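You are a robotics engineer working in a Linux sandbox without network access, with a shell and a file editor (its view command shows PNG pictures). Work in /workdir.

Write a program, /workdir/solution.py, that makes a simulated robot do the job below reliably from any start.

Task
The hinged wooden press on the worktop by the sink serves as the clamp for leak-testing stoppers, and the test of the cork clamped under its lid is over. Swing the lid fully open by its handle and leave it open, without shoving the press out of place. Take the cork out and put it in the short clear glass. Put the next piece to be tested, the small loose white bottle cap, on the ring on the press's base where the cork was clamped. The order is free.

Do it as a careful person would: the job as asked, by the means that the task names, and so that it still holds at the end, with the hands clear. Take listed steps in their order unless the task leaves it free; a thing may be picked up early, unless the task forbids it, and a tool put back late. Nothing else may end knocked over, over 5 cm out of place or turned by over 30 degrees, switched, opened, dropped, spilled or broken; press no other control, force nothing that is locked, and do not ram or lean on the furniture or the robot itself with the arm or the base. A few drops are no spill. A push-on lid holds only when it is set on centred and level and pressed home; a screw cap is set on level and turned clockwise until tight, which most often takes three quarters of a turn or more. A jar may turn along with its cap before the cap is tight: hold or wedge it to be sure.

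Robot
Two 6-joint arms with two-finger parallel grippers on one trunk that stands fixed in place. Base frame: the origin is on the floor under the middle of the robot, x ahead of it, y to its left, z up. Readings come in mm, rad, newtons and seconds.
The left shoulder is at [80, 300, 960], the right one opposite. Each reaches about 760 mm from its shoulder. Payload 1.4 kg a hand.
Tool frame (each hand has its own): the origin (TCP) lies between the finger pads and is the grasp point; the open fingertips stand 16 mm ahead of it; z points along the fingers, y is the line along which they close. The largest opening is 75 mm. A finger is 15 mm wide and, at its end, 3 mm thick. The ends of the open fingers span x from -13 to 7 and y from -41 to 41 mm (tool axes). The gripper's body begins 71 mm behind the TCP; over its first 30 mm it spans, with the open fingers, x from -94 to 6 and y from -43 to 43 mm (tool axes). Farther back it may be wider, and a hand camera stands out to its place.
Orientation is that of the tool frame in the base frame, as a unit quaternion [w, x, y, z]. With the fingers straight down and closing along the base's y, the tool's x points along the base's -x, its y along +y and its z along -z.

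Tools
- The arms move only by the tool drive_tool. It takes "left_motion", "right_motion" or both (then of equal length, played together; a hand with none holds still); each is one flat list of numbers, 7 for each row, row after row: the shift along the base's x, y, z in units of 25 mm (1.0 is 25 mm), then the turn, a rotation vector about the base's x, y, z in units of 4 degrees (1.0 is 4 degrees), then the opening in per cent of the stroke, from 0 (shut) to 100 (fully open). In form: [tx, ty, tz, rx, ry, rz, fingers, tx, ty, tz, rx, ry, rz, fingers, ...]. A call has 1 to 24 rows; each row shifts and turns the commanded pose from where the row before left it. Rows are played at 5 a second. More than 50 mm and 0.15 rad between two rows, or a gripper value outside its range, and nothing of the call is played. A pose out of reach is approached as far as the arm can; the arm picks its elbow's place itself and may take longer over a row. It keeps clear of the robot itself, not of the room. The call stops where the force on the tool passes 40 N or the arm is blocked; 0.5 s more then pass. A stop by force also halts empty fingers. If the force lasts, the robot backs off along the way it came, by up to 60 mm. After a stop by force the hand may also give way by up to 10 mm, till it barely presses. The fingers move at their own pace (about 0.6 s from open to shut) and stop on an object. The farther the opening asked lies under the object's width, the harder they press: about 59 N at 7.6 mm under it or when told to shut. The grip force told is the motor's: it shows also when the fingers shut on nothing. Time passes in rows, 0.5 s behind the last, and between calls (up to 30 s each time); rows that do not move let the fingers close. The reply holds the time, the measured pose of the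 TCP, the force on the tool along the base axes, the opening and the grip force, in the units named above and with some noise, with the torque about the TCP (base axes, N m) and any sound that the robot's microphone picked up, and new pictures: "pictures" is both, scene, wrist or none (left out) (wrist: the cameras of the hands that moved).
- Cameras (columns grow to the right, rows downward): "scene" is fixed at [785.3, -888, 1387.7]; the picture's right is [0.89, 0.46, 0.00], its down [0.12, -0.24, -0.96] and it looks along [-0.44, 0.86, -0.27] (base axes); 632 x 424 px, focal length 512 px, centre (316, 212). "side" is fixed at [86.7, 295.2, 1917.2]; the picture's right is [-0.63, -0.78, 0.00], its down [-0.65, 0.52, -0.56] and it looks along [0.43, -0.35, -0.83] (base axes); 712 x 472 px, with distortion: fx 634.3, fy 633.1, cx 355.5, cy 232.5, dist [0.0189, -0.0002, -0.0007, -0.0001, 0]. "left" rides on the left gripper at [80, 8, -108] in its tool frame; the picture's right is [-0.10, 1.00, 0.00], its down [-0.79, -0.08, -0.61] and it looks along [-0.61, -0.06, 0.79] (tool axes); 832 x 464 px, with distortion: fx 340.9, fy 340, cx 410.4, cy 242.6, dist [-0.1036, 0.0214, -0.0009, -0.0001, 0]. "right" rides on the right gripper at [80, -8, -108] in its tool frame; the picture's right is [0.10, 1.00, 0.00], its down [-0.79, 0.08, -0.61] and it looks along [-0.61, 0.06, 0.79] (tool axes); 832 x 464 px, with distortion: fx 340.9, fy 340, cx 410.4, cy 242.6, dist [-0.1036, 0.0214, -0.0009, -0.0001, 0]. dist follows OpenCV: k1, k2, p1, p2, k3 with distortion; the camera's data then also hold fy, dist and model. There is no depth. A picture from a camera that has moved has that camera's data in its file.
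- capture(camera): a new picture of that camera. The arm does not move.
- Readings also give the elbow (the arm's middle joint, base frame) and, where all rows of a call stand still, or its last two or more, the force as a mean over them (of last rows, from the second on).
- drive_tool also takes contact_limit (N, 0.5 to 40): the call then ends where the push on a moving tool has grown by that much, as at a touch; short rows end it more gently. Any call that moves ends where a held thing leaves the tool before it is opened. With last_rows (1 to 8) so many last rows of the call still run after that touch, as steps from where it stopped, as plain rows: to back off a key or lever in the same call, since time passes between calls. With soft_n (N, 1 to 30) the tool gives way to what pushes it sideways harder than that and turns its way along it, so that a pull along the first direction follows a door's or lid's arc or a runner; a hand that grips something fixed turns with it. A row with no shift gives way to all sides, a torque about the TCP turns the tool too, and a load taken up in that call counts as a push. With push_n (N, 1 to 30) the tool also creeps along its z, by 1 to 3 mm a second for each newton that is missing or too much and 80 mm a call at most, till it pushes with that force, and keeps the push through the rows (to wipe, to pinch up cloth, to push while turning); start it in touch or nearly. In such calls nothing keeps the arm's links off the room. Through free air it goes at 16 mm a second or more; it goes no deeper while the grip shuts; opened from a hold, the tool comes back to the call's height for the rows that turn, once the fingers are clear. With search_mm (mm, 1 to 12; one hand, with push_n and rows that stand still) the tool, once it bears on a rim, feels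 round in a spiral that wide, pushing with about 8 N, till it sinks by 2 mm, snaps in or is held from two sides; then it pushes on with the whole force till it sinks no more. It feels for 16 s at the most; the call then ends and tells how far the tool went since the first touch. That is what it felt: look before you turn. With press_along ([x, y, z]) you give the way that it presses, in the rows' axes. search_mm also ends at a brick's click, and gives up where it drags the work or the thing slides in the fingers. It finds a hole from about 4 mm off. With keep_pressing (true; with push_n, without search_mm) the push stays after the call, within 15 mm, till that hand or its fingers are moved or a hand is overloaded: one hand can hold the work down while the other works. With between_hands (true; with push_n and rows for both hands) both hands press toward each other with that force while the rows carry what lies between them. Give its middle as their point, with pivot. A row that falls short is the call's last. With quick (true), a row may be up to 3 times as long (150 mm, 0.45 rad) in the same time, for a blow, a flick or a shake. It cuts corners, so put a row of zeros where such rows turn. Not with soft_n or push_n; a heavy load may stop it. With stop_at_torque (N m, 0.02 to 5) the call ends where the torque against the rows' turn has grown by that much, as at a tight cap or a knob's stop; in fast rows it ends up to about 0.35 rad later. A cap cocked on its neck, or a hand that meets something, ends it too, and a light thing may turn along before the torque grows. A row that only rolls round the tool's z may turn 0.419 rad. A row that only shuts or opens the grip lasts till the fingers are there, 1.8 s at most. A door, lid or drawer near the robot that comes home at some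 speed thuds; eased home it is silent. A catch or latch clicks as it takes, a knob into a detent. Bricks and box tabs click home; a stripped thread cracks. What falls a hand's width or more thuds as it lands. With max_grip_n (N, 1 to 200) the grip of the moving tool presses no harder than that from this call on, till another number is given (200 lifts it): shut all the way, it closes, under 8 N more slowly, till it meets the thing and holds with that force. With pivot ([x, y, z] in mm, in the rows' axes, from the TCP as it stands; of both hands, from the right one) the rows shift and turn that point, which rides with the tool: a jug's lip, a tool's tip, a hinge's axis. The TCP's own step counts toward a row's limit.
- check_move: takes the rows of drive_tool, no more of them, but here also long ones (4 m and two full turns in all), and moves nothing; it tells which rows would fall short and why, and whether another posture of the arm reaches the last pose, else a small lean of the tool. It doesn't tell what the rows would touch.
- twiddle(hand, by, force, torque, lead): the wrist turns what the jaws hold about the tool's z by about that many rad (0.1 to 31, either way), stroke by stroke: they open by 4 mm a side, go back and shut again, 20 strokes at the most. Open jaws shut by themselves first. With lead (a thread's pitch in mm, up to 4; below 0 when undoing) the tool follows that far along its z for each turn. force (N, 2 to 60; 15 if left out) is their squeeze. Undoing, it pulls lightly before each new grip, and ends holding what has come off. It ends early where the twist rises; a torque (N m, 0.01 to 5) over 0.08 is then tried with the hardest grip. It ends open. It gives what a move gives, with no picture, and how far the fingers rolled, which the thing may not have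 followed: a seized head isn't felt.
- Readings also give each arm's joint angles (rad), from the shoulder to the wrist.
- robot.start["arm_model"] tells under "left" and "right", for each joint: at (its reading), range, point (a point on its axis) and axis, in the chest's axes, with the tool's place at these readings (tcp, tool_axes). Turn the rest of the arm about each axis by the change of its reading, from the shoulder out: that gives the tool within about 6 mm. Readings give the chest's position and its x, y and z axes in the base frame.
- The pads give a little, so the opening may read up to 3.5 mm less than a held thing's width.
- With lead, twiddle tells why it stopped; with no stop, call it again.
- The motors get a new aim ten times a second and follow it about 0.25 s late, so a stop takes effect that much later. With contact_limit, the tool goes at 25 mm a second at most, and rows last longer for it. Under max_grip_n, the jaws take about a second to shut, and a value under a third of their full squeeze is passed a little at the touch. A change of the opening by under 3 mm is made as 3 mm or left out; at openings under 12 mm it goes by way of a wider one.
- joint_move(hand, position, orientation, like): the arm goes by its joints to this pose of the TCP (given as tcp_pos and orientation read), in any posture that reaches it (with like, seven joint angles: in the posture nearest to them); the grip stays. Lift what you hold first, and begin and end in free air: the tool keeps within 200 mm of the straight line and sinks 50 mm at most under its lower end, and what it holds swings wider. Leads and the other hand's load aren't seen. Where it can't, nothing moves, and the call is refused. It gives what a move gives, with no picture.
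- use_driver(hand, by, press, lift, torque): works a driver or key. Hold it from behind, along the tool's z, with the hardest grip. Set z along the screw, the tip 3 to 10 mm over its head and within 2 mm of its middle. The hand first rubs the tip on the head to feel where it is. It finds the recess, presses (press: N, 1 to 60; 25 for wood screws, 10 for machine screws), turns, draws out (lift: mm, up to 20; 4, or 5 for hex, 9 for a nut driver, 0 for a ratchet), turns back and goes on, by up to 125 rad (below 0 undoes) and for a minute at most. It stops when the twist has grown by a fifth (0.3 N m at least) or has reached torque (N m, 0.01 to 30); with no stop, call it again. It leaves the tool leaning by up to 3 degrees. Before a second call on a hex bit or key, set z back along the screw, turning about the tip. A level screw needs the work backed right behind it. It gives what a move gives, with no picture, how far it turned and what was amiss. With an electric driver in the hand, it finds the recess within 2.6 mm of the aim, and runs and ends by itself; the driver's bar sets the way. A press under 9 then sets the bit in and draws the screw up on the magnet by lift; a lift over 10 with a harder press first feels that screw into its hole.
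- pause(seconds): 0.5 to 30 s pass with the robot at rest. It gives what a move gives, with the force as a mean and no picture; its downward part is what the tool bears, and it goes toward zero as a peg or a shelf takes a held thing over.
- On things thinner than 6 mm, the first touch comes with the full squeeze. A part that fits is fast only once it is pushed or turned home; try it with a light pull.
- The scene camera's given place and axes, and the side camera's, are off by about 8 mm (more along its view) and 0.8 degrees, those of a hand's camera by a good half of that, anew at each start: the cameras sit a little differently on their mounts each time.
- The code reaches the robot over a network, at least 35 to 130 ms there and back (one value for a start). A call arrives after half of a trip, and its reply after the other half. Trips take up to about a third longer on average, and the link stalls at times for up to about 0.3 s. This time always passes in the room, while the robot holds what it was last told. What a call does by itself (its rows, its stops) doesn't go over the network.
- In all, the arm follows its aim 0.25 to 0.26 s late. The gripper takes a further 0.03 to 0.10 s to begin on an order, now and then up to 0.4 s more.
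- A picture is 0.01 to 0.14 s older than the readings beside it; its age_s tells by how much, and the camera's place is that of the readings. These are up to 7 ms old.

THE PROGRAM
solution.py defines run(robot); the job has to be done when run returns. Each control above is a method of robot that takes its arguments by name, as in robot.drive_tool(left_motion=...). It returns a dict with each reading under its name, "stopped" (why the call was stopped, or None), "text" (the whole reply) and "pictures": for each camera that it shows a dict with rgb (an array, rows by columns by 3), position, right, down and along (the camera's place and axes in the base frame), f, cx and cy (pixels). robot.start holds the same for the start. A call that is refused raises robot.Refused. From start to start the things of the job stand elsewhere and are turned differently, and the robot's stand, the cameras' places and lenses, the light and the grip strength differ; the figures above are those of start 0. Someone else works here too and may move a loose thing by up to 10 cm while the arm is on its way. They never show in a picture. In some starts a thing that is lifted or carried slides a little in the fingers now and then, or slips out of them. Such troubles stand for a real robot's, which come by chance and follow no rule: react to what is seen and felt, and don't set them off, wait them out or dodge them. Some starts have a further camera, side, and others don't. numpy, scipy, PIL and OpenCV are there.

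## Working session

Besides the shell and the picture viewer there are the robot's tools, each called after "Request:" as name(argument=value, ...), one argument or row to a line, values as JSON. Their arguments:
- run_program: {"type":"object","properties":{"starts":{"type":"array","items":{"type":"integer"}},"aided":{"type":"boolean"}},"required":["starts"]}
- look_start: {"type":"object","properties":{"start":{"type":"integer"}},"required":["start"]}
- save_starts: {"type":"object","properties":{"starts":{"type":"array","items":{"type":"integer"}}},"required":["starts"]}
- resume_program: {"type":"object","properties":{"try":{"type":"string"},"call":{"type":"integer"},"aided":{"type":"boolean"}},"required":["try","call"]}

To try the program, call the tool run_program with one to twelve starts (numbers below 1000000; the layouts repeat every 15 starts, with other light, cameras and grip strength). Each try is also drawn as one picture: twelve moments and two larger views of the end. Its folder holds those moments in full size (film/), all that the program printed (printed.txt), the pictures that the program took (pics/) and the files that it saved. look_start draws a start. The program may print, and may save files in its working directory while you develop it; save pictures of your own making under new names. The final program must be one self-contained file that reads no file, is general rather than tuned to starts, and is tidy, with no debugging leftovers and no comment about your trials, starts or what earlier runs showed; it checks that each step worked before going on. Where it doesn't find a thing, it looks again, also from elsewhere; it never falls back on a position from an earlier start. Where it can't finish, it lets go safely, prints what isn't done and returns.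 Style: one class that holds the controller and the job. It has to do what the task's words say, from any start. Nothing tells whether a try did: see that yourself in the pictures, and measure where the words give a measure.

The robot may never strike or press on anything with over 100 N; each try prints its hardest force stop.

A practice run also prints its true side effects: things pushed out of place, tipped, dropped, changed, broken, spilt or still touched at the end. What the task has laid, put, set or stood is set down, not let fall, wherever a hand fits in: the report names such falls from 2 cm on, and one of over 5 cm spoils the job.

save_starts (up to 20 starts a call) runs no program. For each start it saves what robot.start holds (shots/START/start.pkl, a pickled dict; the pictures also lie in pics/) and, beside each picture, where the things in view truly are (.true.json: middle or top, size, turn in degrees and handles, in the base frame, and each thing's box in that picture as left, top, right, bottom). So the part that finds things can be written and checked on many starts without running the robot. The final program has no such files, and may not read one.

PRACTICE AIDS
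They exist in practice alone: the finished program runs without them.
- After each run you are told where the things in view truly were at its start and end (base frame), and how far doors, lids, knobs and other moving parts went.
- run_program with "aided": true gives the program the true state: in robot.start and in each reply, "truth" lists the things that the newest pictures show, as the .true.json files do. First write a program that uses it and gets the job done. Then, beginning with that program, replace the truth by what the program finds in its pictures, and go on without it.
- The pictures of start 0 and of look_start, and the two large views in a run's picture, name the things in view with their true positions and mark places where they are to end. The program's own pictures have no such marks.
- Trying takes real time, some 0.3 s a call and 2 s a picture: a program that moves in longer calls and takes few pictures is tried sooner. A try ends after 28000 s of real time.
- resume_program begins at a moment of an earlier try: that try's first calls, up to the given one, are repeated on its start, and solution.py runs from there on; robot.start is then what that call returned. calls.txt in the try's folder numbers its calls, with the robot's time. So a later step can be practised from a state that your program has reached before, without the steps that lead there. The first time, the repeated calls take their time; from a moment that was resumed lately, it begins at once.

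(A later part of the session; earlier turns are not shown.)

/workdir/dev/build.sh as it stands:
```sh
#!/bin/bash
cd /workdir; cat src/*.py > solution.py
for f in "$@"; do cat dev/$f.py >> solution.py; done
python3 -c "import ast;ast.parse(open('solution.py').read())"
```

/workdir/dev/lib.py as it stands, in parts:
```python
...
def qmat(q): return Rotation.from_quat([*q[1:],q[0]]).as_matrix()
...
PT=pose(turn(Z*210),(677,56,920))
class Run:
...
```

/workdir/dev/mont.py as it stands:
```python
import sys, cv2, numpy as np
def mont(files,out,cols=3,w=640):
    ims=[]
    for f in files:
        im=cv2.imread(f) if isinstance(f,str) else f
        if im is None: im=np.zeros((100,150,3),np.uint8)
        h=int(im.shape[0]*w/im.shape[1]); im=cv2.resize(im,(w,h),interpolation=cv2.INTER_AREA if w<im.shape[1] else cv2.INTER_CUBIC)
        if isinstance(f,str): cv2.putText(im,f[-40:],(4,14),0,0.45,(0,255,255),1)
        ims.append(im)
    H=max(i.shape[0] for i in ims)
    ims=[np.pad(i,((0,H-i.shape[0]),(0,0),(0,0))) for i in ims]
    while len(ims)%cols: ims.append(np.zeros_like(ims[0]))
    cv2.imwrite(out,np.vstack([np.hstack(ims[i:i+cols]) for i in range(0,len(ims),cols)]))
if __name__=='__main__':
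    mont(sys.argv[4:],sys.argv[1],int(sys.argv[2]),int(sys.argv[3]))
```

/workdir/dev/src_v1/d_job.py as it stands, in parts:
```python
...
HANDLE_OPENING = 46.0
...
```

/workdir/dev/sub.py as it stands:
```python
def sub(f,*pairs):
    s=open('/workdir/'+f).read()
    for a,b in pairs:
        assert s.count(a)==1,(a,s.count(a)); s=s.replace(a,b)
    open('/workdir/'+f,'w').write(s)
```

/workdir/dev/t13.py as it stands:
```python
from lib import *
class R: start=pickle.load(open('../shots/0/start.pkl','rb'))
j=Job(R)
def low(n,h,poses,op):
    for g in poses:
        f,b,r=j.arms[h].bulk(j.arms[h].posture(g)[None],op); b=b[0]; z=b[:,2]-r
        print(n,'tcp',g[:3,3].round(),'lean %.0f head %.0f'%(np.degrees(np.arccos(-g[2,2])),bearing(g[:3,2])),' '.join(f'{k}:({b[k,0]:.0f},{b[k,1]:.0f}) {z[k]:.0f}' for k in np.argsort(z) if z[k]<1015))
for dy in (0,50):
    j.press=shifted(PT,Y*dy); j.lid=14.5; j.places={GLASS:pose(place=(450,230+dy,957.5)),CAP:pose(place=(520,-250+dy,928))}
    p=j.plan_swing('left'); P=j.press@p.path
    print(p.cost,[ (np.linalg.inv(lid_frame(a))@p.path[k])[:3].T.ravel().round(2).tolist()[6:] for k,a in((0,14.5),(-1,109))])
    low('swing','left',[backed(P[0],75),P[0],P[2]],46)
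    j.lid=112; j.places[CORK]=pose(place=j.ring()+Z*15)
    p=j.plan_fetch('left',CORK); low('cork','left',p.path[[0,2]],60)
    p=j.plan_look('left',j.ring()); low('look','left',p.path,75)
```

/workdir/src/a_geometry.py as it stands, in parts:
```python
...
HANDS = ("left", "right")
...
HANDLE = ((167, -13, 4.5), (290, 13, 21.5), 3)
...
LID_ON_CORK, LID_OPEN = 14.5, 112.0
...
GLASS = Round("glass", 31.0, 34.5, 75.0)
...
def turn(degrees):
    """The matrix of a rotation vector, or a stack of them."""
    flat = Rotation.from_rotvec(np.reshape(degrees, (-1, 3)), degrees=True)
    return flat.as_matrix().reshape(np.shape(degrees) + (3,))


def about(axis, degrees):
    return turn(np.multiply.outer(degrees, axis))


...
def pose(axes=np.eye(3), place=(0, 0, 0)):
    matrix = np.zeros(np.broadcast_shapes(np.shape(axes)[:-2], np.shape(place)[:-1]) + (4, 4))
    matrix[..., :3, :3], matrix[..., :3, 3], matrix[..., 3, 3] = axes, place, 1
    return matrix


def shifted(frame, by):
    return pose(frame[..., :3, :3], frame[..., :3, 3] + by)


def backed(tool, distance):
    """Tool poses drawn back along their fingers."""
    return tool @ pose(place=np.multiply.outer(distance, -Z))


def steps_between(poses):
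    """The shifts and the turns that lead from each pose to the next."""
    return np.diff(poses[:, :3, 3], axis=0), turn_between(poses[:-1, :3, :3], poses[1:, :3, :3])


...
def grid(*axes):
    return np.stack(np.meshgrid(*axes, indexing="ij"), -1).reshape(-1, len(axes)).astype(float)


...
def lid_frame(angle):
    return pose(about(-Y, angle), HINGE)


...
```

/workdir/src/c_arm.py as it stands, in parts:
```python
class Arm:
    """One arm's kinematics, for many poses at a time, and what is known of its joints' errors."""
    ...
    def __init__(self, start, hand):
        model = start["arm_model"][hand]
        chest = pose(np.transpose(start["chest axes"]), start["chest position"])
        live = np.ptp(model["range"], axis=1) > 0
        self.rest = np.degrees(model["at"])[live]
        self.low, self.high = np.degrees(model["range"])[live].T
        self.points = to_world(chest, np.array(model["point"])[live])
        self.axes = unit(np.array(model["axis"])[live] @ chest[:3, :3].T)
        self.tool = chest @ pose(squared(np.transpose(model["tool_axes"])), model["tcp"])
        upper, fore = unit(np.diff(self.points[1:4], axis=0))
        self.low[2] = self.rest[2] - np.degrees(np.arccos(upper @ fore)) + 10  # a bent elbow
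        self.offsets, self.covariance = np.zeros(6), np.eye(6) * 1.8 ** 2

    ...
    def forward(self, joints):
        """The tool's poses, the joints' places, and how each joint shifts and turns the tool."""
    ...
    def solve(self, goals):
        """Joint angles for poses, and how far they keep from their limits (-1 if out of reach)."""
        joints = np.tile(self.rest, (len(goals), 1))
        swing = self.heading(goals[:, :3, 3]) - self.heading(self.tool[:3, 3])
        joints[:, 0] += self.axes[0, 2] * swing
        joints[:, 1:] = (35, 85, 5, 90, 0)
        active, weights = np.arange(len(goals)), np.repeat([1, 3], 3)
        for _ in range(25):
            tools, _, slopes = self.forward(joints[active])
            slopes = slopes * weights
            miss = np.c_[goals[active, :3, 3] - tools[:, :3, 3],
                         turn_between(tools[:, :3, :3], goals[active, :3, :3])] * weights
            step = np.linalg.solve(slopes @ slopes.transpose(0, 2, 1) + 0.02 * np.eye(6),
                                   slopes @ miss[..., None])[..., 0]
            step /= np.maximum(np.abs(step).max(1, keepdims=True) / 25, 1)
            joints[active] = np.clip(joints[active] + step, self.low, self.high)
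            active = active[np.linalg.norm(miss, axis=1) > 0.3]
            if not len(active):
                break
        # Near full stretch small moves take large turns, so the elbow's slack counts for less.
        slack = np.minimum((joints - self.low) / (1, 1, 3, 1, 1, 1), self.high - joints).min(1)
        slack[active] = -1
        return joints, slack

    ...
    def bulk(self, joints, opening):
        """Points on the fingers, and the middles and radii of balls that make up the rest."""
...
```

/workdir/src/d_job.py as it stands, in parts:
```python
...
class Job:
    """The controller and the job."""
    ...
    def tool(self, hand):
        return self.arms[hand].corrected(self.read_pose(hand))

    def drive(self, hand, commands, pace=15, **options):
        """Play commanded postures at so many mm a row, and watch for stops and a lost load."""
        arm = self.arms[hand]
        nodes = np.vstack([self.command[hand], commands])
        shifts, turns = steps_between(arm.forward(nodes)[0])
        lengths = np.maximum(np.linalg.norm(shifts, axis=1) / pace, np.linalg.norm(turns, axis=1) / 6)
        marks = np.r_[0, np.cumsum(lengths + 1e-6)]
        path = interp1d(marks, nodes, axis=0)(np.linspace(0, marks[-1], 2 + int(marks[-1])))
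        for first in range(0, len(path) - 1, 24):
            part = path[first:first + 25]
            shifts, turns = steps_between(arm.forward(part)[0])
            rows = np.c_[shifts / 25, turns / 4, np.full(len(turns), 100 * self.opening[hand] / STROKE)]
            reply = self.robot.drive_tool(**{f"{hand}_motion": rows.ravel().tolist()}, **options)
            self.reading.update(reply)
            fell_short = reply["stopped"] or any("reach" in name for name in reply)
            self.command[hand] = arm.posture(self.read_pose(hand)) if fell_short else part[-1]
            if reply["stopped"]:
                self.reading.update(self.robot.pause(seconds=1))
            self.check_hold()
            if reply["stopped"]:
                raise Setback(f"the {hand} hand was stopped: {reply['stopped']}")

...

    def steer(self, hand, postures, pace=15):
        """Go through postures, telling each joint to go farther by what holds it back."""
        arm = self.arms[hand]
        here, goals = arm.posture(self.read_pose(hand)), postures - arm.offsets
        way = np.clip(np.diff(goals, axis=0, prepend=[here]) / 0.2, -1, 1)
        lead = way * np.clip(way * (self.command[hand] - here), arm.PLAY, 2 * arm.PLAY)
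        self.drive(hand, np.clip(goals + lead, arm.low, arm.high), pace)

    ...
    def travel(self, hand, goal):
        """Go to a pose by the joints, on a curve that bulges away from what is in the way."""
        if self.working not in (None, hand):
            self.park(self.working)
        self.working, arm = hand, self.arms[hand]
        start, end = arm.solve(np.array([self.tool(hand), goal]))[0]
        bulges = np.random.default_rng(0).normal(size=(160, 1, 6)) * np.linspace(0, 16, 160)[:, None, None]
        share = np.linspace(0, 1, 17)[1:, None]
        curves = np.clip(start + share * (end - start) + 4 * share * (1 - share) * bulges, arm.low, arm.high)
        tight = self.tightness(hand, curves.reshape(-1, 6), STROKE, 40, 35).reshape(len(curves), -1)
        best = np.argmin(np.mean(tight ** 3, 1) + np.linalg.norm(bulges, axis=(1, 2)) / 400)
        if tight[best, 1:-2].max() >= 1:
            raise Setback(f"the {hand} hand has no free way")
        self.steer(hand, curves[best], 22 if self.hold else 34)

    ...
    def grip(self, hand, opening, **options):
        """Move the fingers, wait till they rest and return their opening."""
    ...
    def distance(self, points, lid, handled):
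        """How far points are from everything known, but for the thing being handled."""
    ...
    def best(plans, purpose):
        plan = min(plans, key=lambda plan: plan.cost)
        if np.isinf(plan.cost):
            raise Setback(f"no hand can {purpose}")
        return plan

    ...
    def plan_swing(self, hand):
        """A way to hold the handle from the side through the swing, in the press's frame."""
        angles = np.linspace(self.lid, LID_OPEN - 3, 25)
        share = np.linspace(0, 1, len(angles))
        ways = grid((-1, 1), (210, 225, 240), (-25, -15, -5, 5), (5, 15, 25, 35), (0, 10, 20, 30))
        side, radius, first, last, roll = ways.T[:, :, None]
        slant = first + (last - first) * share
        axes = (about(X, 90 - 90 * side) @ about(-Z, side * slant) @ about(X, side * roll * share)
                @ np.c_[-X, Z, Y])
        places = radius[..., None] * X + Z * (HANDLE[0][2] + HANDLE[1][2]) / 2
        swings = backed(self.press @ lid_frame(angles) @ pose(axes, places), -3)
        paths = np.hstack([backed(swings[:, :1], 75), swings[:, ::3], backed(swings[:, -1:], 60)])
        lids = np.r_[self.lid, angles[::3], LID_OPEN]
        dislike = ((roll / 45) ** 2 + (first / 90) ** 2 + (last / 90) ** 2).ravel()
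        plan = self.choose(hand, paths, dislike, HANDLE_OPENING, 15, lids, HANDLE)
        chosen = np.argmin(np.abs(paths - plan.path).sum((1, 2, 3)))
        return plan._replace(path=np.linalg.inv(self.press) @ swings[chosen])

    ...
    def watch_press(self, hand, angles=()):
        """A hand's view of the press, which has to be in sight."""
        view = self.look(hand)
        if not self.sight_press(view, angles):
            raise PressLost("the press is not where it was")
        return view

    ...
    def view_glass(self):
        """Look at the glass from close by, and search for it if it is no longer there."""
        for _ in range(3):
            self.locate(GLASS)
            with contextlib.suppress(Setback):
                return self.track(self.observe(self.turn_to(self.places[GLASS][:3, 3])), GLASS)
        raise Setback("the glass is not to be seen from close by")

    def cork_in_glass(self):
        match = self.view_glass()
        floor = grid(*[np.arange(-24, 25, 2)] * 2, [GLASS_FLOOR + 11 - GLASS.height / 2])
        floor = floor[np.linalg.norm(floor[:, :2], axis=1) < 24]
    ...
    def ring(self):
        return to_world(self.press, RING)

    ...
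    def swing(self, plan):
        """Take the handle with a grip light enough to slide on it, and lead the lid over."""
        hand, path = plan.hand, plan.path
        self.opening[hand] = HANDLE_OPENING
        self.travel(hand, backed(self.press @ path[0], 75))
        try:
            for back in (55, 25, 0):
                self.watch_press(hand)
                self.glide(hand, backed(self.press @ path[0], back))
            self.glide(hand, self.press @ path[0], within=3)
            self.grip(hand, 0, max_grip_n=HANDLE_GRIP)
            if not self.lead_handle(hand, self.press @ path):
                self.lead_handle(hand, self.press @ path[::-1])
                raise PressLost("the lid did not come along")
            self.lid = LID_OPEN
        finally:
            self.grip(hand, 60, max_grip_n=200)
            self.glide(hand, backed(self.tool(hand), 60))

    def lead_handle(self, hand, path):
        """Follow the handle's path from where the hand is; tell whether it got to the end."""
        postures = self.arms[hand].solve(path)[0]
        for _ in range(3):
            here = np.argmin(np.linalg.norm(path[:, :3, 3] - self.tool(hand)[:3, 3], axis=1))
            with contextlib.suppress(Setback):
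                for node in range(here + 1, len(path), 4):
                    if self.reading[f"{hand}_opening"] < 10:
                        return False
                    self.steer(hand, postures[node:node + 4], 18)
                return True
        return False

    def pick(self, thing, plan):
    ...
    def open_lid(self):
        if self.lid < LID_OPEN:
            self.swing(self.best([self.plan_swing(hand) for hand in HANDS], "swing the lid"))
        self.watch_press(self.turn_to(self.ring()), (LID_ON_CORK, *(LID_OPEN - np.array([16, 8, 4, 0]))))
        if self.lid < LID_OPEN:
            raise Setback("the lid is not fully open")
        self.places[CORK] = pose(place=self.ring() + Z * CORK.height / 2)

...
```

```bash
cd /workdir/dev; cat > t9.py <<'EOF'
from lib import *
r=Run(sys.argv[1]); st=r.log[0][2]; lo,hi=int(sys.argv[2]),int(sys.argv[3])
aim={h:pose(qmat(st[h+'_orientation']),st[h+'_tcp_pos']) for h in HANDS}; A={h:Arm(st,h) for h in HANDS}
np.set_printoptions(precision=1,suppress=True,linewidth=200)
print(A['left'].low,A['left'].high)
for i,(n,k,l) in enumerate(r.log):
    if n not in('drive_tool','pause'): continue
    if n=='drive_tool':
        h='left' if 'left_motion' in k else 'right'; R=np.reshape(k[h+'_motion'],(-1,7))
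        for row in R: aim[h]=pose(turn(row[3:6]*4)@aim[h][:3,:3],aim[h][:3,3]+25*row[:3])
    T=pose(qmat(l[h+'_orientation']),l[h+'_tcp_pos']); qa,qm=A[h].solve(np.array([aim[h],T]))[0]; q=np.degrees(l[h+'_joint angles'])[[0,1,3,4,5,6]]
    if lo<=i<=hi: print(i,h[0],len(R),'lead',aim[h][:3,3]-T[:3,3],'qa',qa,'q',q,'qm-q',(qm-q)[1:4],'F',l[h+'_ft_force'],[l['text'][:200]] if l['stopped'] else '',[(a,l[a]) for a in l if 'reach' in a or 'sound' in a])
    if n=='drive_tool' and (l['stopped'] or any('reach' in a for a in l)): aim[h]=T
EOF
python3 t9.py 012_start18 18 25; python3 t9.py 012_start18 40 44; ls ../runs/012_start18/film
```

```text
[-148.   -88.    23.8  -88.     2.  -118. ] [173. 118. 175.  88. 178. 118.]
18 l 4 lead [ 1.9 -2.2  5.8] qa [ 23.3  26.4  84.6 -32.4  63.9 -23.3] q [ 23.3  25.7  85.5 -30.8  63.6 -25.1] qm-q [-0.  -0.   0.1] F [-2.4, 0.3, 1.2]  []
19 l 4 lead [ 3.9 -0.9  2.1] qa [ 18.   36.5  70.4 -35.4  66.1  -1.1] q [ 18.   35.4  71.8 -34.9  65.2  -3.2] qm-q [0. 0. 0.] F [-9.2, 2.3, -1.8]  []
20 l 4 lead [ 4.8 -1.2 -8.3] qa [ 14.5  49.   51.9 -29.9  73.9  18.4] q [ 14.4  47.7  53.1 -30.8  72.5  15.7] qm-q [ 0.  -0.1  0.1] F [-13.5, 4.8, -3.8]  []
21 l 8 lead [  6.6  -6.9 -67.8] qa [12.4 69.8 23.8 -9.  84.4 35.1] q [ 12.   68.3  21.  -15.   83.7  32.5] qm-q [-0.6  2.7 -0.5] F [0.0, 1.5, 1.3] ['time_s: 34.0\nleft_tcp_pos: [782.2, 103.7, 1149.5]\nleft_orientation: [0.724, -0.064, 0.601, -0.332]\nleft_ft_force: [0.0, 1.5, 1.3]\nleft_ft_torque: [0.1, -0.5, -0.34]\nleft_opening: 33.7\nleft_grip_force:'] []
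22 l 8 lead [  1.9  -0.7 -10.7] qa [ 12.   67.7  23.8 -15.5  83.7  32.5] q [ 11.9  68.5  19.7 -15.7  83.2  32.4] qm-q [-1.   4.  -0.9] F [7.1, -0.5, 1.8]  []
23 l 1 lead [ 0.1 -0.3  2.6] qa [ 12.   67.7  23.8 -15.5  83.7  32.5] q [ 11.9  69.1  18.3 -11.5  83.4  32.8] qm-q [-1.4  5.5 -1.5] F [0.2, 0.9, 0.9]  []
24 l 5 lead [  7.5  -5.1 -34.8] qa [ 11.   42.3  70.2 -39.3  82.5  33. ] q [ 10.9  40.4  70.1 -42.4  83.6  33.1] qm-q [0.  0.1 0. ] F [4.6, 0.8, 3.8]  []
25 l 15 lead [-6.2  6.3 20.8] qa [27.8 21.1 65.2 50.7 88.7 -3.4] q [28.7 25.  63.1 51.7 90.9 -1.2] qm-q [ 0.1 -0.   0.1] F [8.4, -3.9, 3.7]  []
[-148.   -88.    23.8  -88.     2.  -118. ] [173. 118. 175.  88. 178. 118.]
40 l 4 lead [4.4 4.7 0.2] qa [ 17.3  37.5  74.9 -40.4  64.8  -0.8] q [ 18.3  36.4  76.2 -39.8  66.1  -3.6] qm-q [-0.   0.   0.1] F [1.9, -0.2, 1.2]  []
41 l 4 lead [ 3.5  4.  -2. ] qa [ 14.4  46.1  58.9 -30.4  71.8  14.9] q [ 15.   45.1  59.8 -30.1  72.2  12.3] qm-q [ 0.1 -0.1  0. ] F [-12.0, 3.1, -2.3]  []
42 l 4 lead [-3.2  2.3 20.4] qa [ 12.1  59.2  33.3 -11.4  79.1  28.9] q [12.1 61.8 29.5 -6.7 78.2 26.7] qm-q [-0.1  0.2 -0.1] F [9.1, -1.6, 0.5]  []
43 l 1 lead [-1.8  1.6  2. ] qa [ 12.1  59.2  33.3 -11.4  79.1  28.9] q [12.1 61.3 28.9 -8.1 78.7 28.4] qm-q [-0.1  0.1 -0.1] F [6.9, -0.7, 2.1]  []
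44 l 5 lead [-4.7  1.3 10.7] qa [ 10.7  37.4  71.5 -29.7  77.2  28.9] q [ 11.   38.6  70.5 -28.4  78.2  28.6] qm-q [-0.1  0.1  0.1] F [4.8, -1.5, 0.2]  []
00_0s.png
01_15s.png
02_28s.png
03_42s.png
04_54s.png
05_66s.png
06_73s.png
07_88s.png
08_101s.png
09_112s.png
10_126s.png
11_141s.png
```

View /workdir/runs/012_start18/film.png

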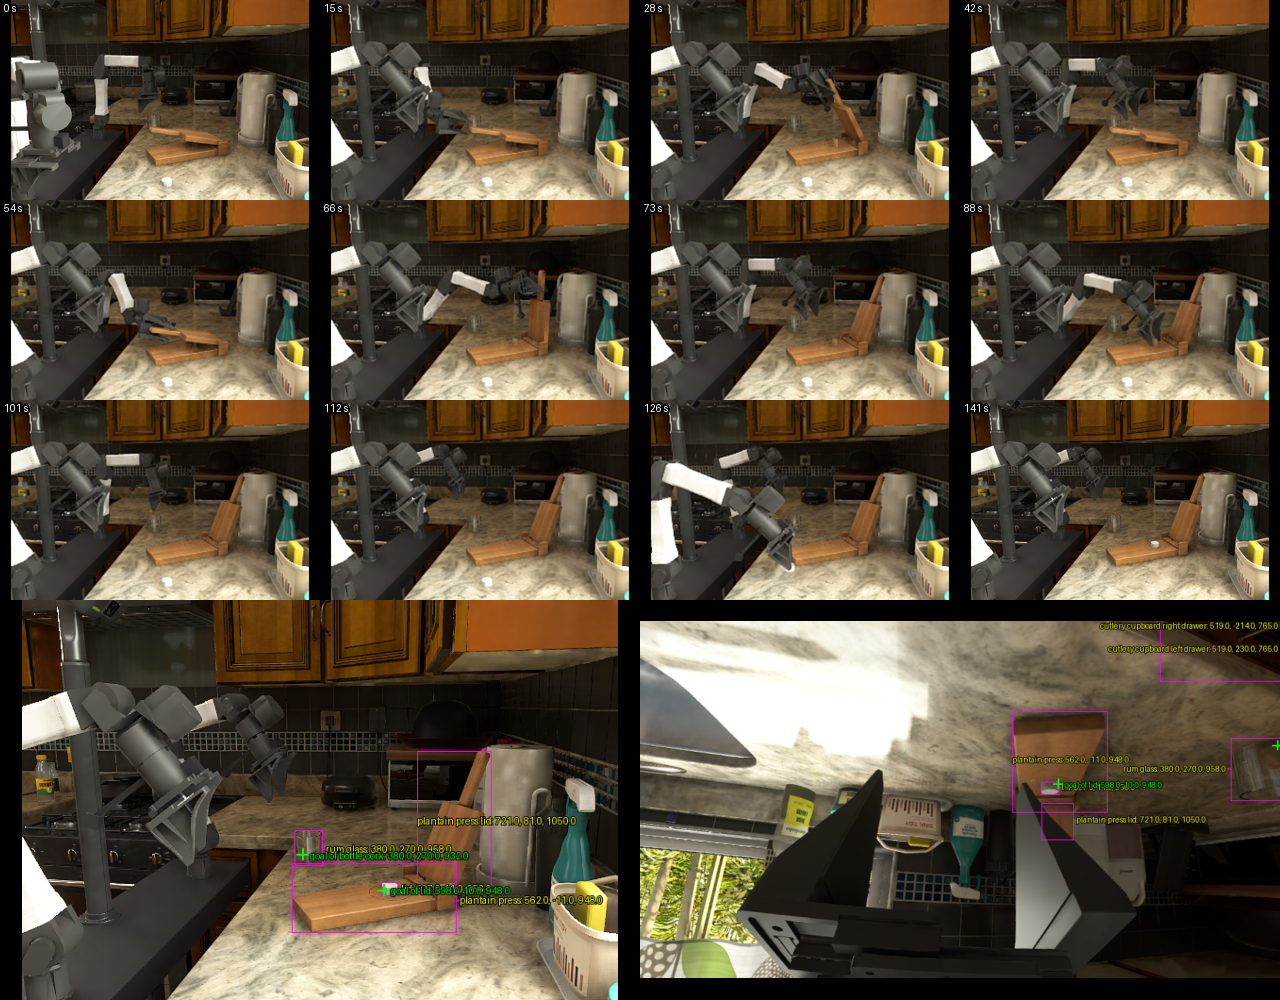

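```bash
cd /workdir/dev; python3 t9.py 012_start18 25 39 | cut -c1-140; echo; python3 t9.py 012_start20 19 30 | cut -c1-170; python3 - <<'EOF'
from lib import *
r=Run('012_start18'); print(r.log[21][2]['text'][-700:])
EOF
```

```text
[-148.   -88.    23.8  -88.     2.  -118. ] [173. 118. 175.  88. 178. 118.]
25 l 15 lead [-6.2  6.3 20.8] qa [27.8 21.1 65.2 50.7 88.7 -3.4] q [28.7 25.  63.1 51.7 90.9 -1.2] qm-q [ 0.1 -0.   0.1] F [8.4, -3.9, 3.7] 
27 l 18 lead [-3.3  1.9 14. ] qa [ 30.9  11.4 134.5 -50.6  63.5 -79.9] q [ 32.6  15.2 135.7 -57.4  68.6 -77.9] qm-q [0.  0.  0.1] F [2.7, -0
29 l 2 lead [-1.  -0.7 17.5] qa [ 32.4  14.6 129.1 -48.2  64.1 -80. ] q [ 33.8  18.  131.3 -55.4  68.8 -78.1] qm-q [ 0.1 -0.1 -0. ] F [-2.9,
31 l 3 lead [ 1.4 -0.2 13.1] qa [ 34.3  19.7 121.7 -46.5  66.3 -80. ] q [ 35.8  21.9 123.9 -52.6  71.2 -78.2] qm-q [0.  0.  0.1] F [-3.9, 2.
33 l 2 lead [-0.1 -0.1 12.3] qa [ 35.5  23.8 115.8 -44.7  67.4 -80. ] q [ 36.9  26.  117.5 -50.4  72.2 -78.2] qm-q [-0.1  0.   0.2] F [-3.7,
34 l 1 lead [-2.9  4.3 15.6] qa [ 35.1  22.5 117.1 -44.6  67.4 -80. ] q [ 36.7  25.9 117.9 -50.4  72.1 -78.2] qm-q [ 0.1 -0.1 -0. ] F [2.7, 
35 l 1 lead [-3.5  3.9 12.7] qa [ 35.1  22.5 117.1 -44.6  67.4 -80. ] q [ 36.7  25.9 117.9 -50.9  72.3 -78.8] qm-q [ 0.  -0.1 -0. ] F [1.6, 
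36 l 1 lead [-3.5  3.9 12.7] qa [ 35.1  22.5 117.1 -44.6  67.4 -80. ] q [ 36.7  25.9 117.9 -50.9  72.3 -78.8] qm-q [ 0.  -0.1 -0. ] F [2.3, 
37 l 4 lead [ 0.4  4.3 27.7] qa [ 30.3  20.7 108.8 -42.3  60.2 -60.5] q [ 32.2  23.1 111.5 -46.1  65.5 -61.3] qm-q [-0.  0.  0.] F [-3.4, 1.
38 l 4 lead [ 2.1  2.2 18.2] qa [ 25.4  24.6  99.  -44.5  57.2 -39.5] q [ 27.   24.6 101.9 -45.6  61.6 -41.4] qm-q [0. 0. 0.] F [-9.0, 3.9, 
39 l 4 lead [3.1 3.1 9.3] qa [ 21.   30.1  87.7 -44.3  59.6 -19.1] q [ 22.1  29.4  89.8 -43.7  62.1 -21.8] qm-q [-0. -0.  0.] F [-9.5, 2.9, 

[-148.   -88.    23.7  -88.     2.  -118. ] [173. 118. 175.  88. 178. 118.]
19 l 4 lead [ 4.9  4.2 -3.7] qa [ 18.2  35.4  75.3 -38.2  68.6   3.1] q [ 18.5  34.9  75.6 -38.5  67.1   1.4] qm-q [ 0.1 -0.1  0.1] F [-0.3, 0.7, -0.2]  []
20 l 4 lead [ 5.6  3.7 -7.8] qa [ 14.9  44.8  57.9 -27.5  74.7  19.1] q [ 15.1  43.9  58.9 -28.9  73.2  17.1] qm-q [ 0.1 -0.2 -0. ] F [-6.0, 0.8, -1.3]  []
21 l 4 lead [-1.3  3.7 16.6] qa [12.2 61.9 25.2 -4.8 81.1 33.5] q [12.3 63.  24.8 -3.7 79.8 31.1] qm-q [-0.  -0.1  0.1] F [-4.6, 1.2, -3.1]  []
22 l 1 lead [-2.1  1.6 12.3] qa [12.2 61.9 25.2 -4.8 81.1 33.5] q [12.1 62.5 25.9 -5.2 80.5 33.1] qm-q [ 0.  -0.  -0.1] F [10.6, -2.2, 1.3]  []
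23 l 5 lead [ -1.2  -1.9 -11. ] qa [ 10.7  38.8  70.5 -26.9  78.9  33.4] q [ 10.8  38.8  70.8 -30.1  79.9  32.8] qm-q [-0. -0.  0.] F [7.1, -2.1, 1.5]  []
24 l 12 lead [-3.3  0.8  1.8] qa [28.5 20.6 68.4 48.8 91.   1.5] q [28.4 21.  68.5 48.  91.   1.7] qm-q [-0.  -0.1  0.1] F [-1.4, 1.7, -1.1]  []
26 l 6 lead [-1.1  1.9  0.1] qa [12.1  6.6 69.9 75.9 90.9  1.7] q [12.5  7.1 69.4 76.  91.2  1.8] qm-q [-0.1  0.1  0. ] F [5.3, -1.7, 4.6]  []
28 l 8 lead [ 3.3 -1.  -1.6] qa [28.6 32.4 63.5 38.  90.9  1.7] q [28.7 31.7 64.1 38.2 91.2  1.9] qm-q [ 0.1 -0.2  0.2] F [0.0, 0.4, 0.8]  []
30 l 2 lead [ 5.3 -1.9 -0.7] qa [28.4 37.7 58.8 37.3 90.8  1.7] q [28.5 36.7 59.9 37.7 91.1  2. ] qm-q [-0.1  0.3 -0.2] F [-6.3, 2.9, -2.7]  []
_force: 13.9
left_joint angles: [0.209, 1.192, 0.0, 0.367, -0.262, 1.461, 0.567]
left_elbow: [319.1, 245.1, 1057.9]
right_tcp_pos: [302.9, -253.6, 1105.4]
right_orientation: [0.309, -0.086, 0.947, 0.03]
right_ft_force: [-0.1, -0.1, -0.1]
right_ft_torque: [0.01, -0.01, 0.03]
right_opening: 75.0
right_grip_force: 0.1
right_joint angles: [0.187, -0.389, 0.0, 1.7, 1.199, 1.571, 0.007]
right_elbow: [-18.9, -315.1, 1204.1]
left joints allow a turn about the tool's z of: [2.618, -1.396]
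chest position: [0.0, -0.1, 959.9]
chest axes: [[1.0, 0.0, 0.0001], [0.0, 1.0, 0.0], [-0.0001, 0.0, 1.0]]
stops so far: 1
stopped in row 8 (left hand): the arm was blocked; the commanded pose is now the measured one
```

```bash
cd /workdir/dev; cat > t14.py <<'EOF'
from lib import *
class R: start=pickle.load(open('../shots/0/start.pkl','rb'))
j=Job(R); arm=j.arms['left']
j.lid=14.5; j.places={GLASS:pose(place=(450,230,957.5))}
for dx in (0,18):
  j.press=shifted(PT,(dx,0,0)); out=[]
  for radius,last,roll in grid((195,210,225),(5,15,25,35,45),(0,15,30,45)):
    side=SIDE=1
    for side in (-1,1):
        axes=about(X,90-90*side)@about(-Z,side*last)@about(X,side*roll)@np.c_[-X,Z,Y]
        g=backed(j.press@lid_frame(109)@pose(axes,radius*X+13*Z),-3)
        q,s=arm.solve(g[None])
        if s[0]<0: continue
        f,b,r=arm.bulk(q,46); df=j.distance(f,109,HANDLE).min(); db=(j.distance(b,109,None)-r).min()
        out.append((q[0,2]-13.8,side,radius,last,roll,df,db,*q[0]))
  for o in sorted(out,reverse=True):
      if o[5]>8 and o[6]>12 and o[0]>(35 if dx==0 else 12): print(dx,np.round(o).astype(int))
EOF
python3 t14.py
```

```text
(no output)
```

```bash
cd /workdir/dev; sed -i 's/if o\[5\]>8 and o\[6\]>12 and o\[0\]>(35 if dx==0 else 12)/if o[5]>3 and o[6]>3/' t14.py; python3 t14.py | head -50
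```

```text
0 [ 38   1 195  25  30   7   9  13  51  52 -24  80  31]
0 [ 35   1 225  45  45   3   6  18  52  49 -25 106  42]
0 [ 34   1 225  35  30  14   3  13  54  48 -30  85  37]
0 [ 32   1 210  25  30  10  10  12  53  46 -19  80  31]
0 [ 29   1 225  35  45  11  10  17  52  42 -14 101  37]
0 [ 25   1 210  25  45   6  13  16  53  39  -4  96  31]
0 [ 24   1 195  15  30   7  14  12  54  38  -5  75  25]
0 [ 24   1 225  25  30  23  17  12  55  38 -14  79  31]
0 [ 15   1 195  15  15  23   6   8  62  29 -11  58  28]
0 [ 12   1 225  25  45  21  20  16  57  26   4  96  31]
0 [ 11   1 210  15  30  18  20  12  59  25   3  75  25]
18 [ 25   1 195  25  30   7   9  12  58  38 -17  80  31]
18 [ 20   1 225  45  45   3   6  17  60  34 -18 106  42]
18 [ 18   1 225  35  30  14   3  13  62  32 -22  85  37]
18 [ 13   1 210  25  30  10  10  12  62  27 -10  79  31]
```

```bash
cd /workdir/dev; python3 - <<'EOF'
from lib import *
import collections
C=collections.Counter()
for d in sorted(glob.glob('/workdir/runs/01[12]*')):
    r=Run(d.split('/')[-1])
    for i,(n,k,l) in enumerate(r.log):
        if n=='drive_tool':
            for ln in l['text'].split('\n'):
                if not ln.startswith(('time_s','left_','right_','chest','stops so','left joints allow','right joints allow')): print(d[-11:],i,ln[:250],[k for k in l if not k.startswith(('left_','right_','chest'))] if 'stopped' not in ln else '')
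r=Run('012_start18'); print(np.reshape(r.log[24][1]['left_motion'],(-1,7))*[25,25,25,4,4,4,1]); print(np.reshape(r.log[21][1]['left_motion'],(-1,7))*[25,25,25,4,4,4,1])
EOF
```

```text
012_start18 21 stopped in row 8 (left hand): the arm was blocked; the commanded pose is now the measured one 
012_start21 22 left hand out of reach, approached as far as the arm can: row 1 (row 1: the arm is stretched; short by 0.0 mm and 0.07 rad) ['stopped', 'text', 'time_s', 'left hand out of reach, approached as far as the arm can', "left joints allow a turn about the tool's z of", 'truth', 'pictures']
[[ -8.4   4.7  10.1  -0.2  -0.6  -0.1  80. ]
 [-11.9   4.3   3.5  -0.1  -0.4  -0.1  80. ]
 [-13.4   3.8  -4.3   0.    0.   -0.1  80. ]
 [-13.2   4.3  -4.3  -0.    0.   -0.   80. ]
 [-13.2   4.3  -4.3  -0.    0.   -0.   80. ]]
[[ 14.2   7.7  -6.   -3.9   3.1   1.5   0. ]
 [ 14.4   8.5  -4.2  -4.3   2.9   1.8   0. ]
 [ 13.8   8.2  -5.7  -4.2   3.    1.9   0. ]
 [  5.3   0.9 -16.4  -0.4   2.4   0.4   0. ]
 [  4.8   1.1 -16.6  -0.4   2.3   0.4   0. ]
 [  4.3   1.2 -16.7  -0.4   2.3   0.5   0. ]
 [  3.8   1.3 -16.8  -0.4   2.3   0.5   0. ]
 [  3.3   1.4 -16.9  -0.4   2.3   0.5   0. ]]
```

```bash
cd /workdir/dev; python3 - <<'EOF'
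from sub import sub
sub('src/c_arm.py',('''            step = np.linalg.solve(slopes @''','''            pull = (slopes @ miss[..., None])[..., 0]
            slopes[np.where(pull < 0, joints[active] <= self.low, joints[active] >= self.high)] = 0
            step = np.linalg.solve(slopes @'''),("+ 10  # a bent elbow","+ 14  # a bent elbow"),("/ (1, 1, 3, 1, 1, 1)","/ (1, 1, 2.5, 1, 1, 1)"))
sub('src/d_job.py',('''        """Play commanded postures at so many mm a row, and watch for stops and a lost load."""''','''        """Ease through postures at up to so many mm a row, and watch for stops and a lost load."""'''),
('''        lengths = np.maximum(np.linalg.norm(shifts, axis=1) / pace, np.linalg.norm(turns, axis=1) / 6)
        marks = np.r_[0, np.cumsum(lengths + 1e-6)]
        path = interp1d(marks, nodes, axis=0)(np.linspace(0, marks[-1], 2 + int(marks[-1])))
        for first in range(0, len(path) - 1, 24):
            part = path[first:first + 25]
''','''        lengths = np.max([np.linalg.norm(shifts, axis=1) / pace, np.linalg.norm(turns, axis=1) / 7,
                          np.abs(np.diff(nodes, axis=0)).max(1) * 4 / pace], 0)
        marks = np.r_[0, np.cumsum(lengths + 1e-6)]
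        calls = 1 + int(marks[-1] / 15)
        eased = (1 - np.cos(np.linspace(0, np.pi, 2 + int(1.55 * marks[-1] / calls)))) / 2
        for call in range(calls):
            part = interp1d(marks / marks[-1], nodes, axis=0)((call + eased) / calls)
'''),
('''        lead = way * np.clip(way * (self.command[hand] - here), arm.PLAY, 2 * arm.PLAY)
        self.drive(hand, np.clip(goals + lead, arm.low, arm.high), pace)''','''        lag = self.command[hand] - here
        steady = lag - np.clip(lag, -1.4 * arm.PLAY, 1.4 * arm.PLAY)
        self.drive(hand, np.clip(goals + way * arm.PLAY + steady, arm.low, arm.high), pace)'''),
("def drive(self, hand, commands, pace=15,","def drive(self, hand, commands, pace=18,"),("def steer(self, hand, postures, pace=15)","def steer(self, hand, postures, pace=18)"),
("22 if self.hold else 34","26 if self.hold else 40"),
('''        postures = self.arms[hand].solve(path)[0]
        for _ in range(3):
            here = np.argmin(np.linalg.norm(path[:, :3, 3] - self.tool(hand)[:3, 3], axis=1))
            with contextlib.suppress(Setback):
                for node in range(here + 1, len(path), 4):
                    if self.reading[f"{hand}_opening"] < 10:
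                        return False
                    self.steer(hand, postures[node:node + 4], 18)
                return True
        return False
''','''        for _ in range(3):
            if self.reading[f"{hand}_opening"] < 10:
                break
            node = np.argmin(np.linalg.norm(path[:-1, :3, 3] - self.tool(hand)[:3, 3], axis=1))
            with contextlib.suppress(Setback):
                self.steer(hand, self.arms[hand].solve(path[node + 1:])[0], 22)
                return True
        return False
'''),
("np.linspace(self.lid, LID_OPEN - 3, 25)","np.linspace(self.lid, LID_OPEN - 8, 25)"),
('''        hand, path = plan.hand, plan.path
        self.opening[hand] = HANDLE_OPENING
        self.travel(hand, backed(self.press @ path[0], 75))
        try:
            for back in (55, 25, 0):
                self.watch_press(hand)
''','''        hand = plan.hand
        self.opening[hand] = HANDLE_OPENING
        self.travel(hand, backed(self.press @ plan.path[0], 75))
        try:
            self.watch_press(hand)
            path = self.best([self.plan_swing(hand)], "swing the lid").path
            for back in (60, 25, 0):
                if back < 60:
                    self.watch_press(hand)
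'''),
("            self.grip(hand, 60, max_grip_n=200)\n","            self.grip(hand, 70, max_grip_n=200)  # the far finger eases the lid onto its stop\n"),
("(LID_ON_CORK, *(LID_OPEN - np.array([16, 8, 4, 0])))","(LID_ON_CORK, LID_OPEN - 12, LID_OPEN)"))
EOF
cat >> t13.py <<'EOF'
for dx in (-15,0,15,25,35):
    j.press=shifted(PT,X*dx); j.lid=14.5; j.places={GLASS:pose(place=(450,230,957.5))}
    t=time.time(); p=j.plan_swing('left'); q,s=j.arms['left'].solve(j.press@p.path)
    print(dx,round(p.cost,2),[(np.linalg.inv(lid_frame(a))@p.path[k])[:3].T.ravel().round(2).tolist()[6:10] for k,a in((0,14.5),(-1,104))],q[0],q[-1],f'{time.time()-t:.1f}')
g=shifted(j.press@p.path[-1],X*30); q,s=j.arms['left'].solve(g[None]); print(steps_between(np.array([g,j.arms['left'].forward(q)[0][0]])),q,s)
EOF
python3 t13.py | tail -6
```

```text
0.7088144416861341 [[-0.09, 1.0, 0.0, 209.74, 2.99, 13.0], [0.27, 0.84, 0.48, 211.13, 2.51, -3.92]]
swing tcp [ 463.   15. 1023.] lean 89 head -55 6:(407,75) 978 10:(464,148) 988 3:(374,51) 989 13:(353,98) 999 0:(341,28) 999 9:(434,132) 1000 11:(270,167) 1001 7:(415,80) 1015
swing tcp [ 505.  -46. 1021.] lean 89 head -55 6:(450,13) 977 10:(507,87) 987 3:(417,-10) 987 13:(396,36) 997 0:(383,-34) 998 9:(477,71) 998 11:(316,110) 999 7:(458,18) 1013
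swing tcp [ 514.  -41. 1047.] lean 91 head -56 10:(516,89) 998 6:(457,15) 1001 9:(486,74) 1014
cork tcp [ 544.   39. 1028.] lean 46 head -28 
cork tcp [589.  15. 980.] lean 46 head -28 10:(471,78) 980 9:(490,68) 1011Traceback (most recent call last):
  File "/workdir/dev/t13.py", line 15, in <module>
    p=j.plan_look('left',j.ring()); low('look','left',p.path,75)
TypeError: Job.plan_look() missing 1 required positional argument: 'height'
```

```bash
cd /workdir/dev; python3 - <<'EOF'
from sub import sub
sub('src/d_job.py',('''        axes = (about(X, 90 - 90 * side) @ about(-Z, side * slant) @ about(X, side * roll * share)
                @ np.c_[-X, Z, Y])''','''        dip = roll * share - 12 * (1 - share)  # at first the wrist is held above the glass's height
        axes = about(X, 90 - 90 * side) @ about(-Z, side * slant) @ about(X, side * dip) @ np.c_[-X, Z, Y]'''))
sub('dev/t13.py',("j.ring()); low","j.ring(),125); low"))
EOF
python3 t13.py | grep -v '^cork\|^look'
```

```text
0.7088144416861341 [[-0.09, 0.97, -0.21, 209.74, 2.92, 12.38], [0.27, 0.84, 0.48, 211.13, 2.51, -3.92]]
swing tcp [ 467.   16. 1037.] lean 77 head -58 6:(412,83) 1010
swing tcp [ 505.  -47. 1020.] lean 77 head -58 6:(450,20) 993 3:(417,-3) 1003 10:(513,88) 1008 0:(384,-26) 1014
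swing tcp [ 514.  -42. 1046.] lean 81 head -60 6:(458,24) 1015
0.5711111993696296 [[-0.25, 0.94, -0.21, 209.24, 2.83, 12.38], [0.27, 0.84, 0.48, 211.13, 2.51, -3.92]]
swing tcp [ 458.   58. 1040.] lean 75 head -48 
swing tcp [ 506.    4. 1020.] lean 75 head -48 6:(440,61) 997 3:(411,32) 1007 10:(491,137) 1013
swing tcp [ 514.    9. 1046.] lean 77 head -52 
-15 0.52 [[-0.25, 0.94, -0.21, 209.24], [0.22, 0.84, 0.5, 210.67]] [ 41.1  16.8 114.9 -26.2  82.9 -77.4] [ 13.4  44.6  53.1 -13.4  76.3  21. ] 0.4
0 0.71 [[-0.09, 0.97, -0.21, 209.74], [0.22, 0.84, 0.5, 210.67]] [ 35.7  19.4 113.5 -29.   68.1 -80.5] [13.1 50.1 43.2 -9.1 75.9 21.1] 0.4
15 1.09 [[-0.41, 0.89, -0.21, 223.76], [0.37, 0.78, 0.5, 226.1]] [ 44.   21.1 105.8 -19.1  95.2 -74.6] [ 13.   55.6  38.  -17.4  79.5  27.8] 0.4
25 1.84 [[-0.09, 0.97, -0.21, 209.74], [0.37, 0.78, 0.5, 211.1]] [ 33.7  23.4 107.8 -27.   66.1 -81. ] [ 13.   58.1  36.6 -18.5  79.5  27.8] 0.4
35 3.63 [[-0.25, 0.94, -0.21, 209.24], [0.5, 0.71, 0.5, 211.49]] [ 36.7  24.4 104.1 -22.8  78.7 -78.6] [ 13.6  62.5  35.9 -29.6  84.5  33.7] 0.4
(array([[-19.8,   4.7,  -5.7]]), array([[-0.5, -0.4,  1.5]])) [[ 13.4  67.6  27.7 -27.   85.8  33.6]] [-1.]
```

```bash
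cd /workdir; dev/build.sh wrap
```

```text
(no output)
```

Request:
run_program(
  starts=[18,27,24,25],
  aided=true,
)

```text
start 18: the program ran to its end; ended at 122 s after 75 calls; force stops 0; side effects: none; picture: runs/013_start18/film.png
truly, at the start (base frame, mm): plantain press lid middle [591.0, 6.0, 994.0], turned to 14.5 degrees (shut 0.0, open 112.0); bottle cork middle [597.0, 10.0, 963.0], turned -90.0 degrees; rum glass middle [379.0, 270.0, 958.0], turned -54.0 degrees; lid middle [520.0, -250.0, 928.0], turned -90.0 degrees; ring on the plantain press top [597.0, 10.0, 948.0], turned 120.0 degrees; cutlery cupboard left drawer middle [519.0, 230.0, 765.0], slid to 0.0 (shut 0.0, open 420.0); plantain press middle [562.0, -11.0, 948.0], turned -60.0 degrees
truly, at the end (base frame, mm): plantain press lid middle [720.0, 81.0, 1050.0], turned to 112.0 degrees (shut 0.0, open 112.0); rum glass middle [379.0, 270.0, 958.0], turned -54.0 degrees; lid middle [596.0, 11.0, 956.0], turned -65.0 degrees; ring on the plantain press top [597.0, 10.0, 948.0], turned 120.0 degrees; plantain press middle [562.0, -10.0, 948.0], turned -60.0 degrees; cutlery cupboard right drawer middle [519.0, -214.0, 765.0], slid to 0.0 (shut 0.0, open 420.0); cutlery cupboard left drawer middle [519.0, 230.0, 765.0], slid to 0.0 (shut 0.0, open 420.0)
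truly, parts that move: plantain press lid turns from 0 (shut) to 112 (open) degrees: 14.5 at the start, 14.5 to 112 on the way, 112 at the end; cutlery cupboard left drawer slides from 0 (shut) to 420 (open) mm: 0 at the start, 0 to 0 on the way, 0 at the end; cutlery cupboard right drawer slides from 0 (shut) to 420 (open) mm: 0 at the start, 0 to 0 on the way, 0 at the end; spray bottle trigger turns from 0 (shut) to 20 (open) degrees: -0 at the start, -0 to -0 on the way, -0 at the end
Done.
mount [92. 94.] time 121.5 calls 76

start 27: the program ran to its end; ended at 111 s after 72 calls; force stops 0; side effects: none; picture: runs/013_start27/film.png
truly, at the start (base frame, mm): plantain press lid middle [591.0, 56.0, 994.0], turned to 14.5 degrees (shut 0.0, open 112.0); bottle cork middle [597.0, 60.0, 963.0], turned -90.0 degrees; rum glass middle [387.0, 273.0, 958.0], turned 32.0 degrees; lid middle [520.0, -200.0, 928.0], turned -90.0 degrees; ring on the plantain press top [597.0, 60.0, 948.0], turned 120.0 degrees; cutlery cupboard left drawer middle [519.0, 280.0, 765.0], slid to 0.0 (shut 0.0, open 420.0); plantain press middle [562.0, 39.0, 948.0], turned -60.0 degrees
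truly, at the end (base frame, mm): plantain press lid middle [720.0, 131.0, 1050.0], turned to 112.0 degrees (shut 0.0, open 112.0); rum glass middle [387.0, 273.0, 958.0], turned 32.0 degrees; lid middle [596.0, 58.0, 956.0], turned -68.0 degrees; ring on the plantain press top [597.0, 60.0, 948.0], turned 120.0 degrees; plantain press middle [562.0, 40.0, 948.0], turned -60.0 degrees; cutlery cupboard left drawer middle [519.0, 280.0, 765.0], slid to 0.0 (shut 0.0, open 420.0); cutlery cupboard right drawer middle [519.0, -164.0, 765.0], slid to 0.0 (shut 0.0, open 420.0)
truly, parts that move: plantain press lid turns from 0 (shut) to 112 (open) degrees: 14.5 at the start, 14.5 to 112 on the way, 112 at the end; cutlery cupboard left drawer slides from 0 (shut) to 420 (open) mm: 0 at the start, 0 to 0 on the way, 0 at the end; cutlery cupboard right drawer slides from 0 (shut) to 420 (open) mm: 0 at the start, 0 to 0 on the way, 0 at the end; spray bottle trigger turns from 0 (shut) to 20 (open) degrees: -0 at the start, -0 to -0 on the way, -0 at the end
Done.
mount [88. 91.] time 110.6 calls 73

start 24: the program ran to its end; ended at 126 s after 79 calls; force stops 0; side effects: none; picture: runs/013_start24/film.png
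truly, at the start (base frame, mm): plantain press lid middle [591.0, 6.0, 994.0], turned to 14.5 degrees (shut 0.0, open 112.0); bottle cork middle [597.0, 10.0, 963.0], turned -90.0 degrees; rum glass middle [364.0, 222.0, 958.0], turned 20.0 degrees; lid middle [520.0, -250.0, 928.0], turned -90.0 degrees; ring on the plantain press top [597.0, 10.0, 948.0], turned 120.0 degrees; cutlery cupboard left drawer middle [519.0, 230.0, 765.0], slid to 0.0 (shut 0.0, open 420.0); plantain press middle [562.0, -11.0, 948.0], turned -60.0 degrees
truly, at the end (base frame, mm): plantain press lid middle [720.0, 81.0, 1050.0], turned to 112.0 degrees (shut 0.0, open 112.0); rum glass middle [364.0, 222.0, 958.0], turned 19.0 degrees; lid middle [599.0, 10.0, 956.0], turned -70.0 degrees; ring on the plantain press top [597.0, 10.0, 948.0], turned 120.0 degrees; plantain press middle [562.0, -10.0, 948.0], turned -60.0 degrees; cutlery cupboard left drawer middle [519.0, 230.0, 765.0], slid to 0.0 (shut 0.0, open 420.0); cutlery cupboard right drawer middle [519.0, -214.0, 765.0], slid to 0.0 (shut 0.0, open 420.0)
truly, parts that move: plantain press lid turns from 0 (shut) to 112 (open) degrees: 14.5 at the start, 14.5 to 112 on the way, 112 at the end; cutlery cupboard left drawer slides from 0 (shut) to 420 (open) mm: 0 at the start, 0 to 0 on the way, 0 at the end; cutlery cupboard right drawer slides from 0 (shut) to 420 (open) mm: 0 at the start, 0 to 0 on the way, 0 at the end; spray bottle trigger turns from 0 (shut) to 20 (open) degrees: -0 at the start, -0 to -0 on the way, -0 at the end
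Done.
mount [93. 93.] time 126.0 calls 80

start 25: the program ran to its end; ended at 118 s after 74 calls; force stops 0; side effects: none; picture: runs/013_start25/film.png
truly, at the start (base frame, mm): plantain press lid middle [591.0, 6.0, 994.0], turned to 14.5 degrees (shut 0.0, open 112.0); bottle cork middle [597.0, 10.0, 963.0], turned -90.0 degrees; rum glass middle [524.0, 213.0, 958.0], turned -177.0 degrees; lid middle [520.0, -250.0, 928.0], turned -90.0 degrees; ring on the plantain press top [597.0, 10.0, 948.0], turned 120.0 degrees; cutlery cupboard left drawer middle [519.0, 230.0, 765.0], slid to 0.0 (shut 0.0, open 420.0); plantain press middle [562.0, -11.0, 948.0], turned -60.0 degrees
truly, at the end (base frame, mm): plantain press lid middle [720.0, 81.0, 1050.0], turned to 112.0 degrees (shut 0.0, open 112.0); rum glass middle [524.0, 213.0, 958.0], turned -177.0 degrees; lid middle [597.0, 11.0, 956.0], turned -67.0 degrees; ring on the plantain press top [597.0, 10.0, 948.0], turned 120.0 degrees; plantain press middle [562.0, -11.0, 948.0], turned -60.0 degrees; cutlery cupboard left drawer middle [519.0, 230.0, 765.0], slid to 0.0 (shut 0.0, open 420.0); cutlery cupboard right drawer middle [519.0, -214.0, 765.0], slid to 0.0 (shut 0.0, open 420.0)
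truly, parts that move: plantain press lid turns from 0 (shut) to 112 (open) degrees: 14.5 at the start, 14.5 to 112 on the way, 112 at the end; cutlery cupboard left drawer slides from 0 (shut) to 420 (open) mm: 0 at the start, 0 to 0 on the way, 0 at the end; cutlery cupboard right drawer slides from 0 (shut) to 420 (open) mm: 0 at the start, 0 to 0 on the way, 0 at the end; spray bottle trigger turns from 0 (shut) to 20 (open) degrees: -0 at the start, -0 to -0 on the way, -0 at the end
Done.
mount [85. 94.] time 118.1 calls 75
```

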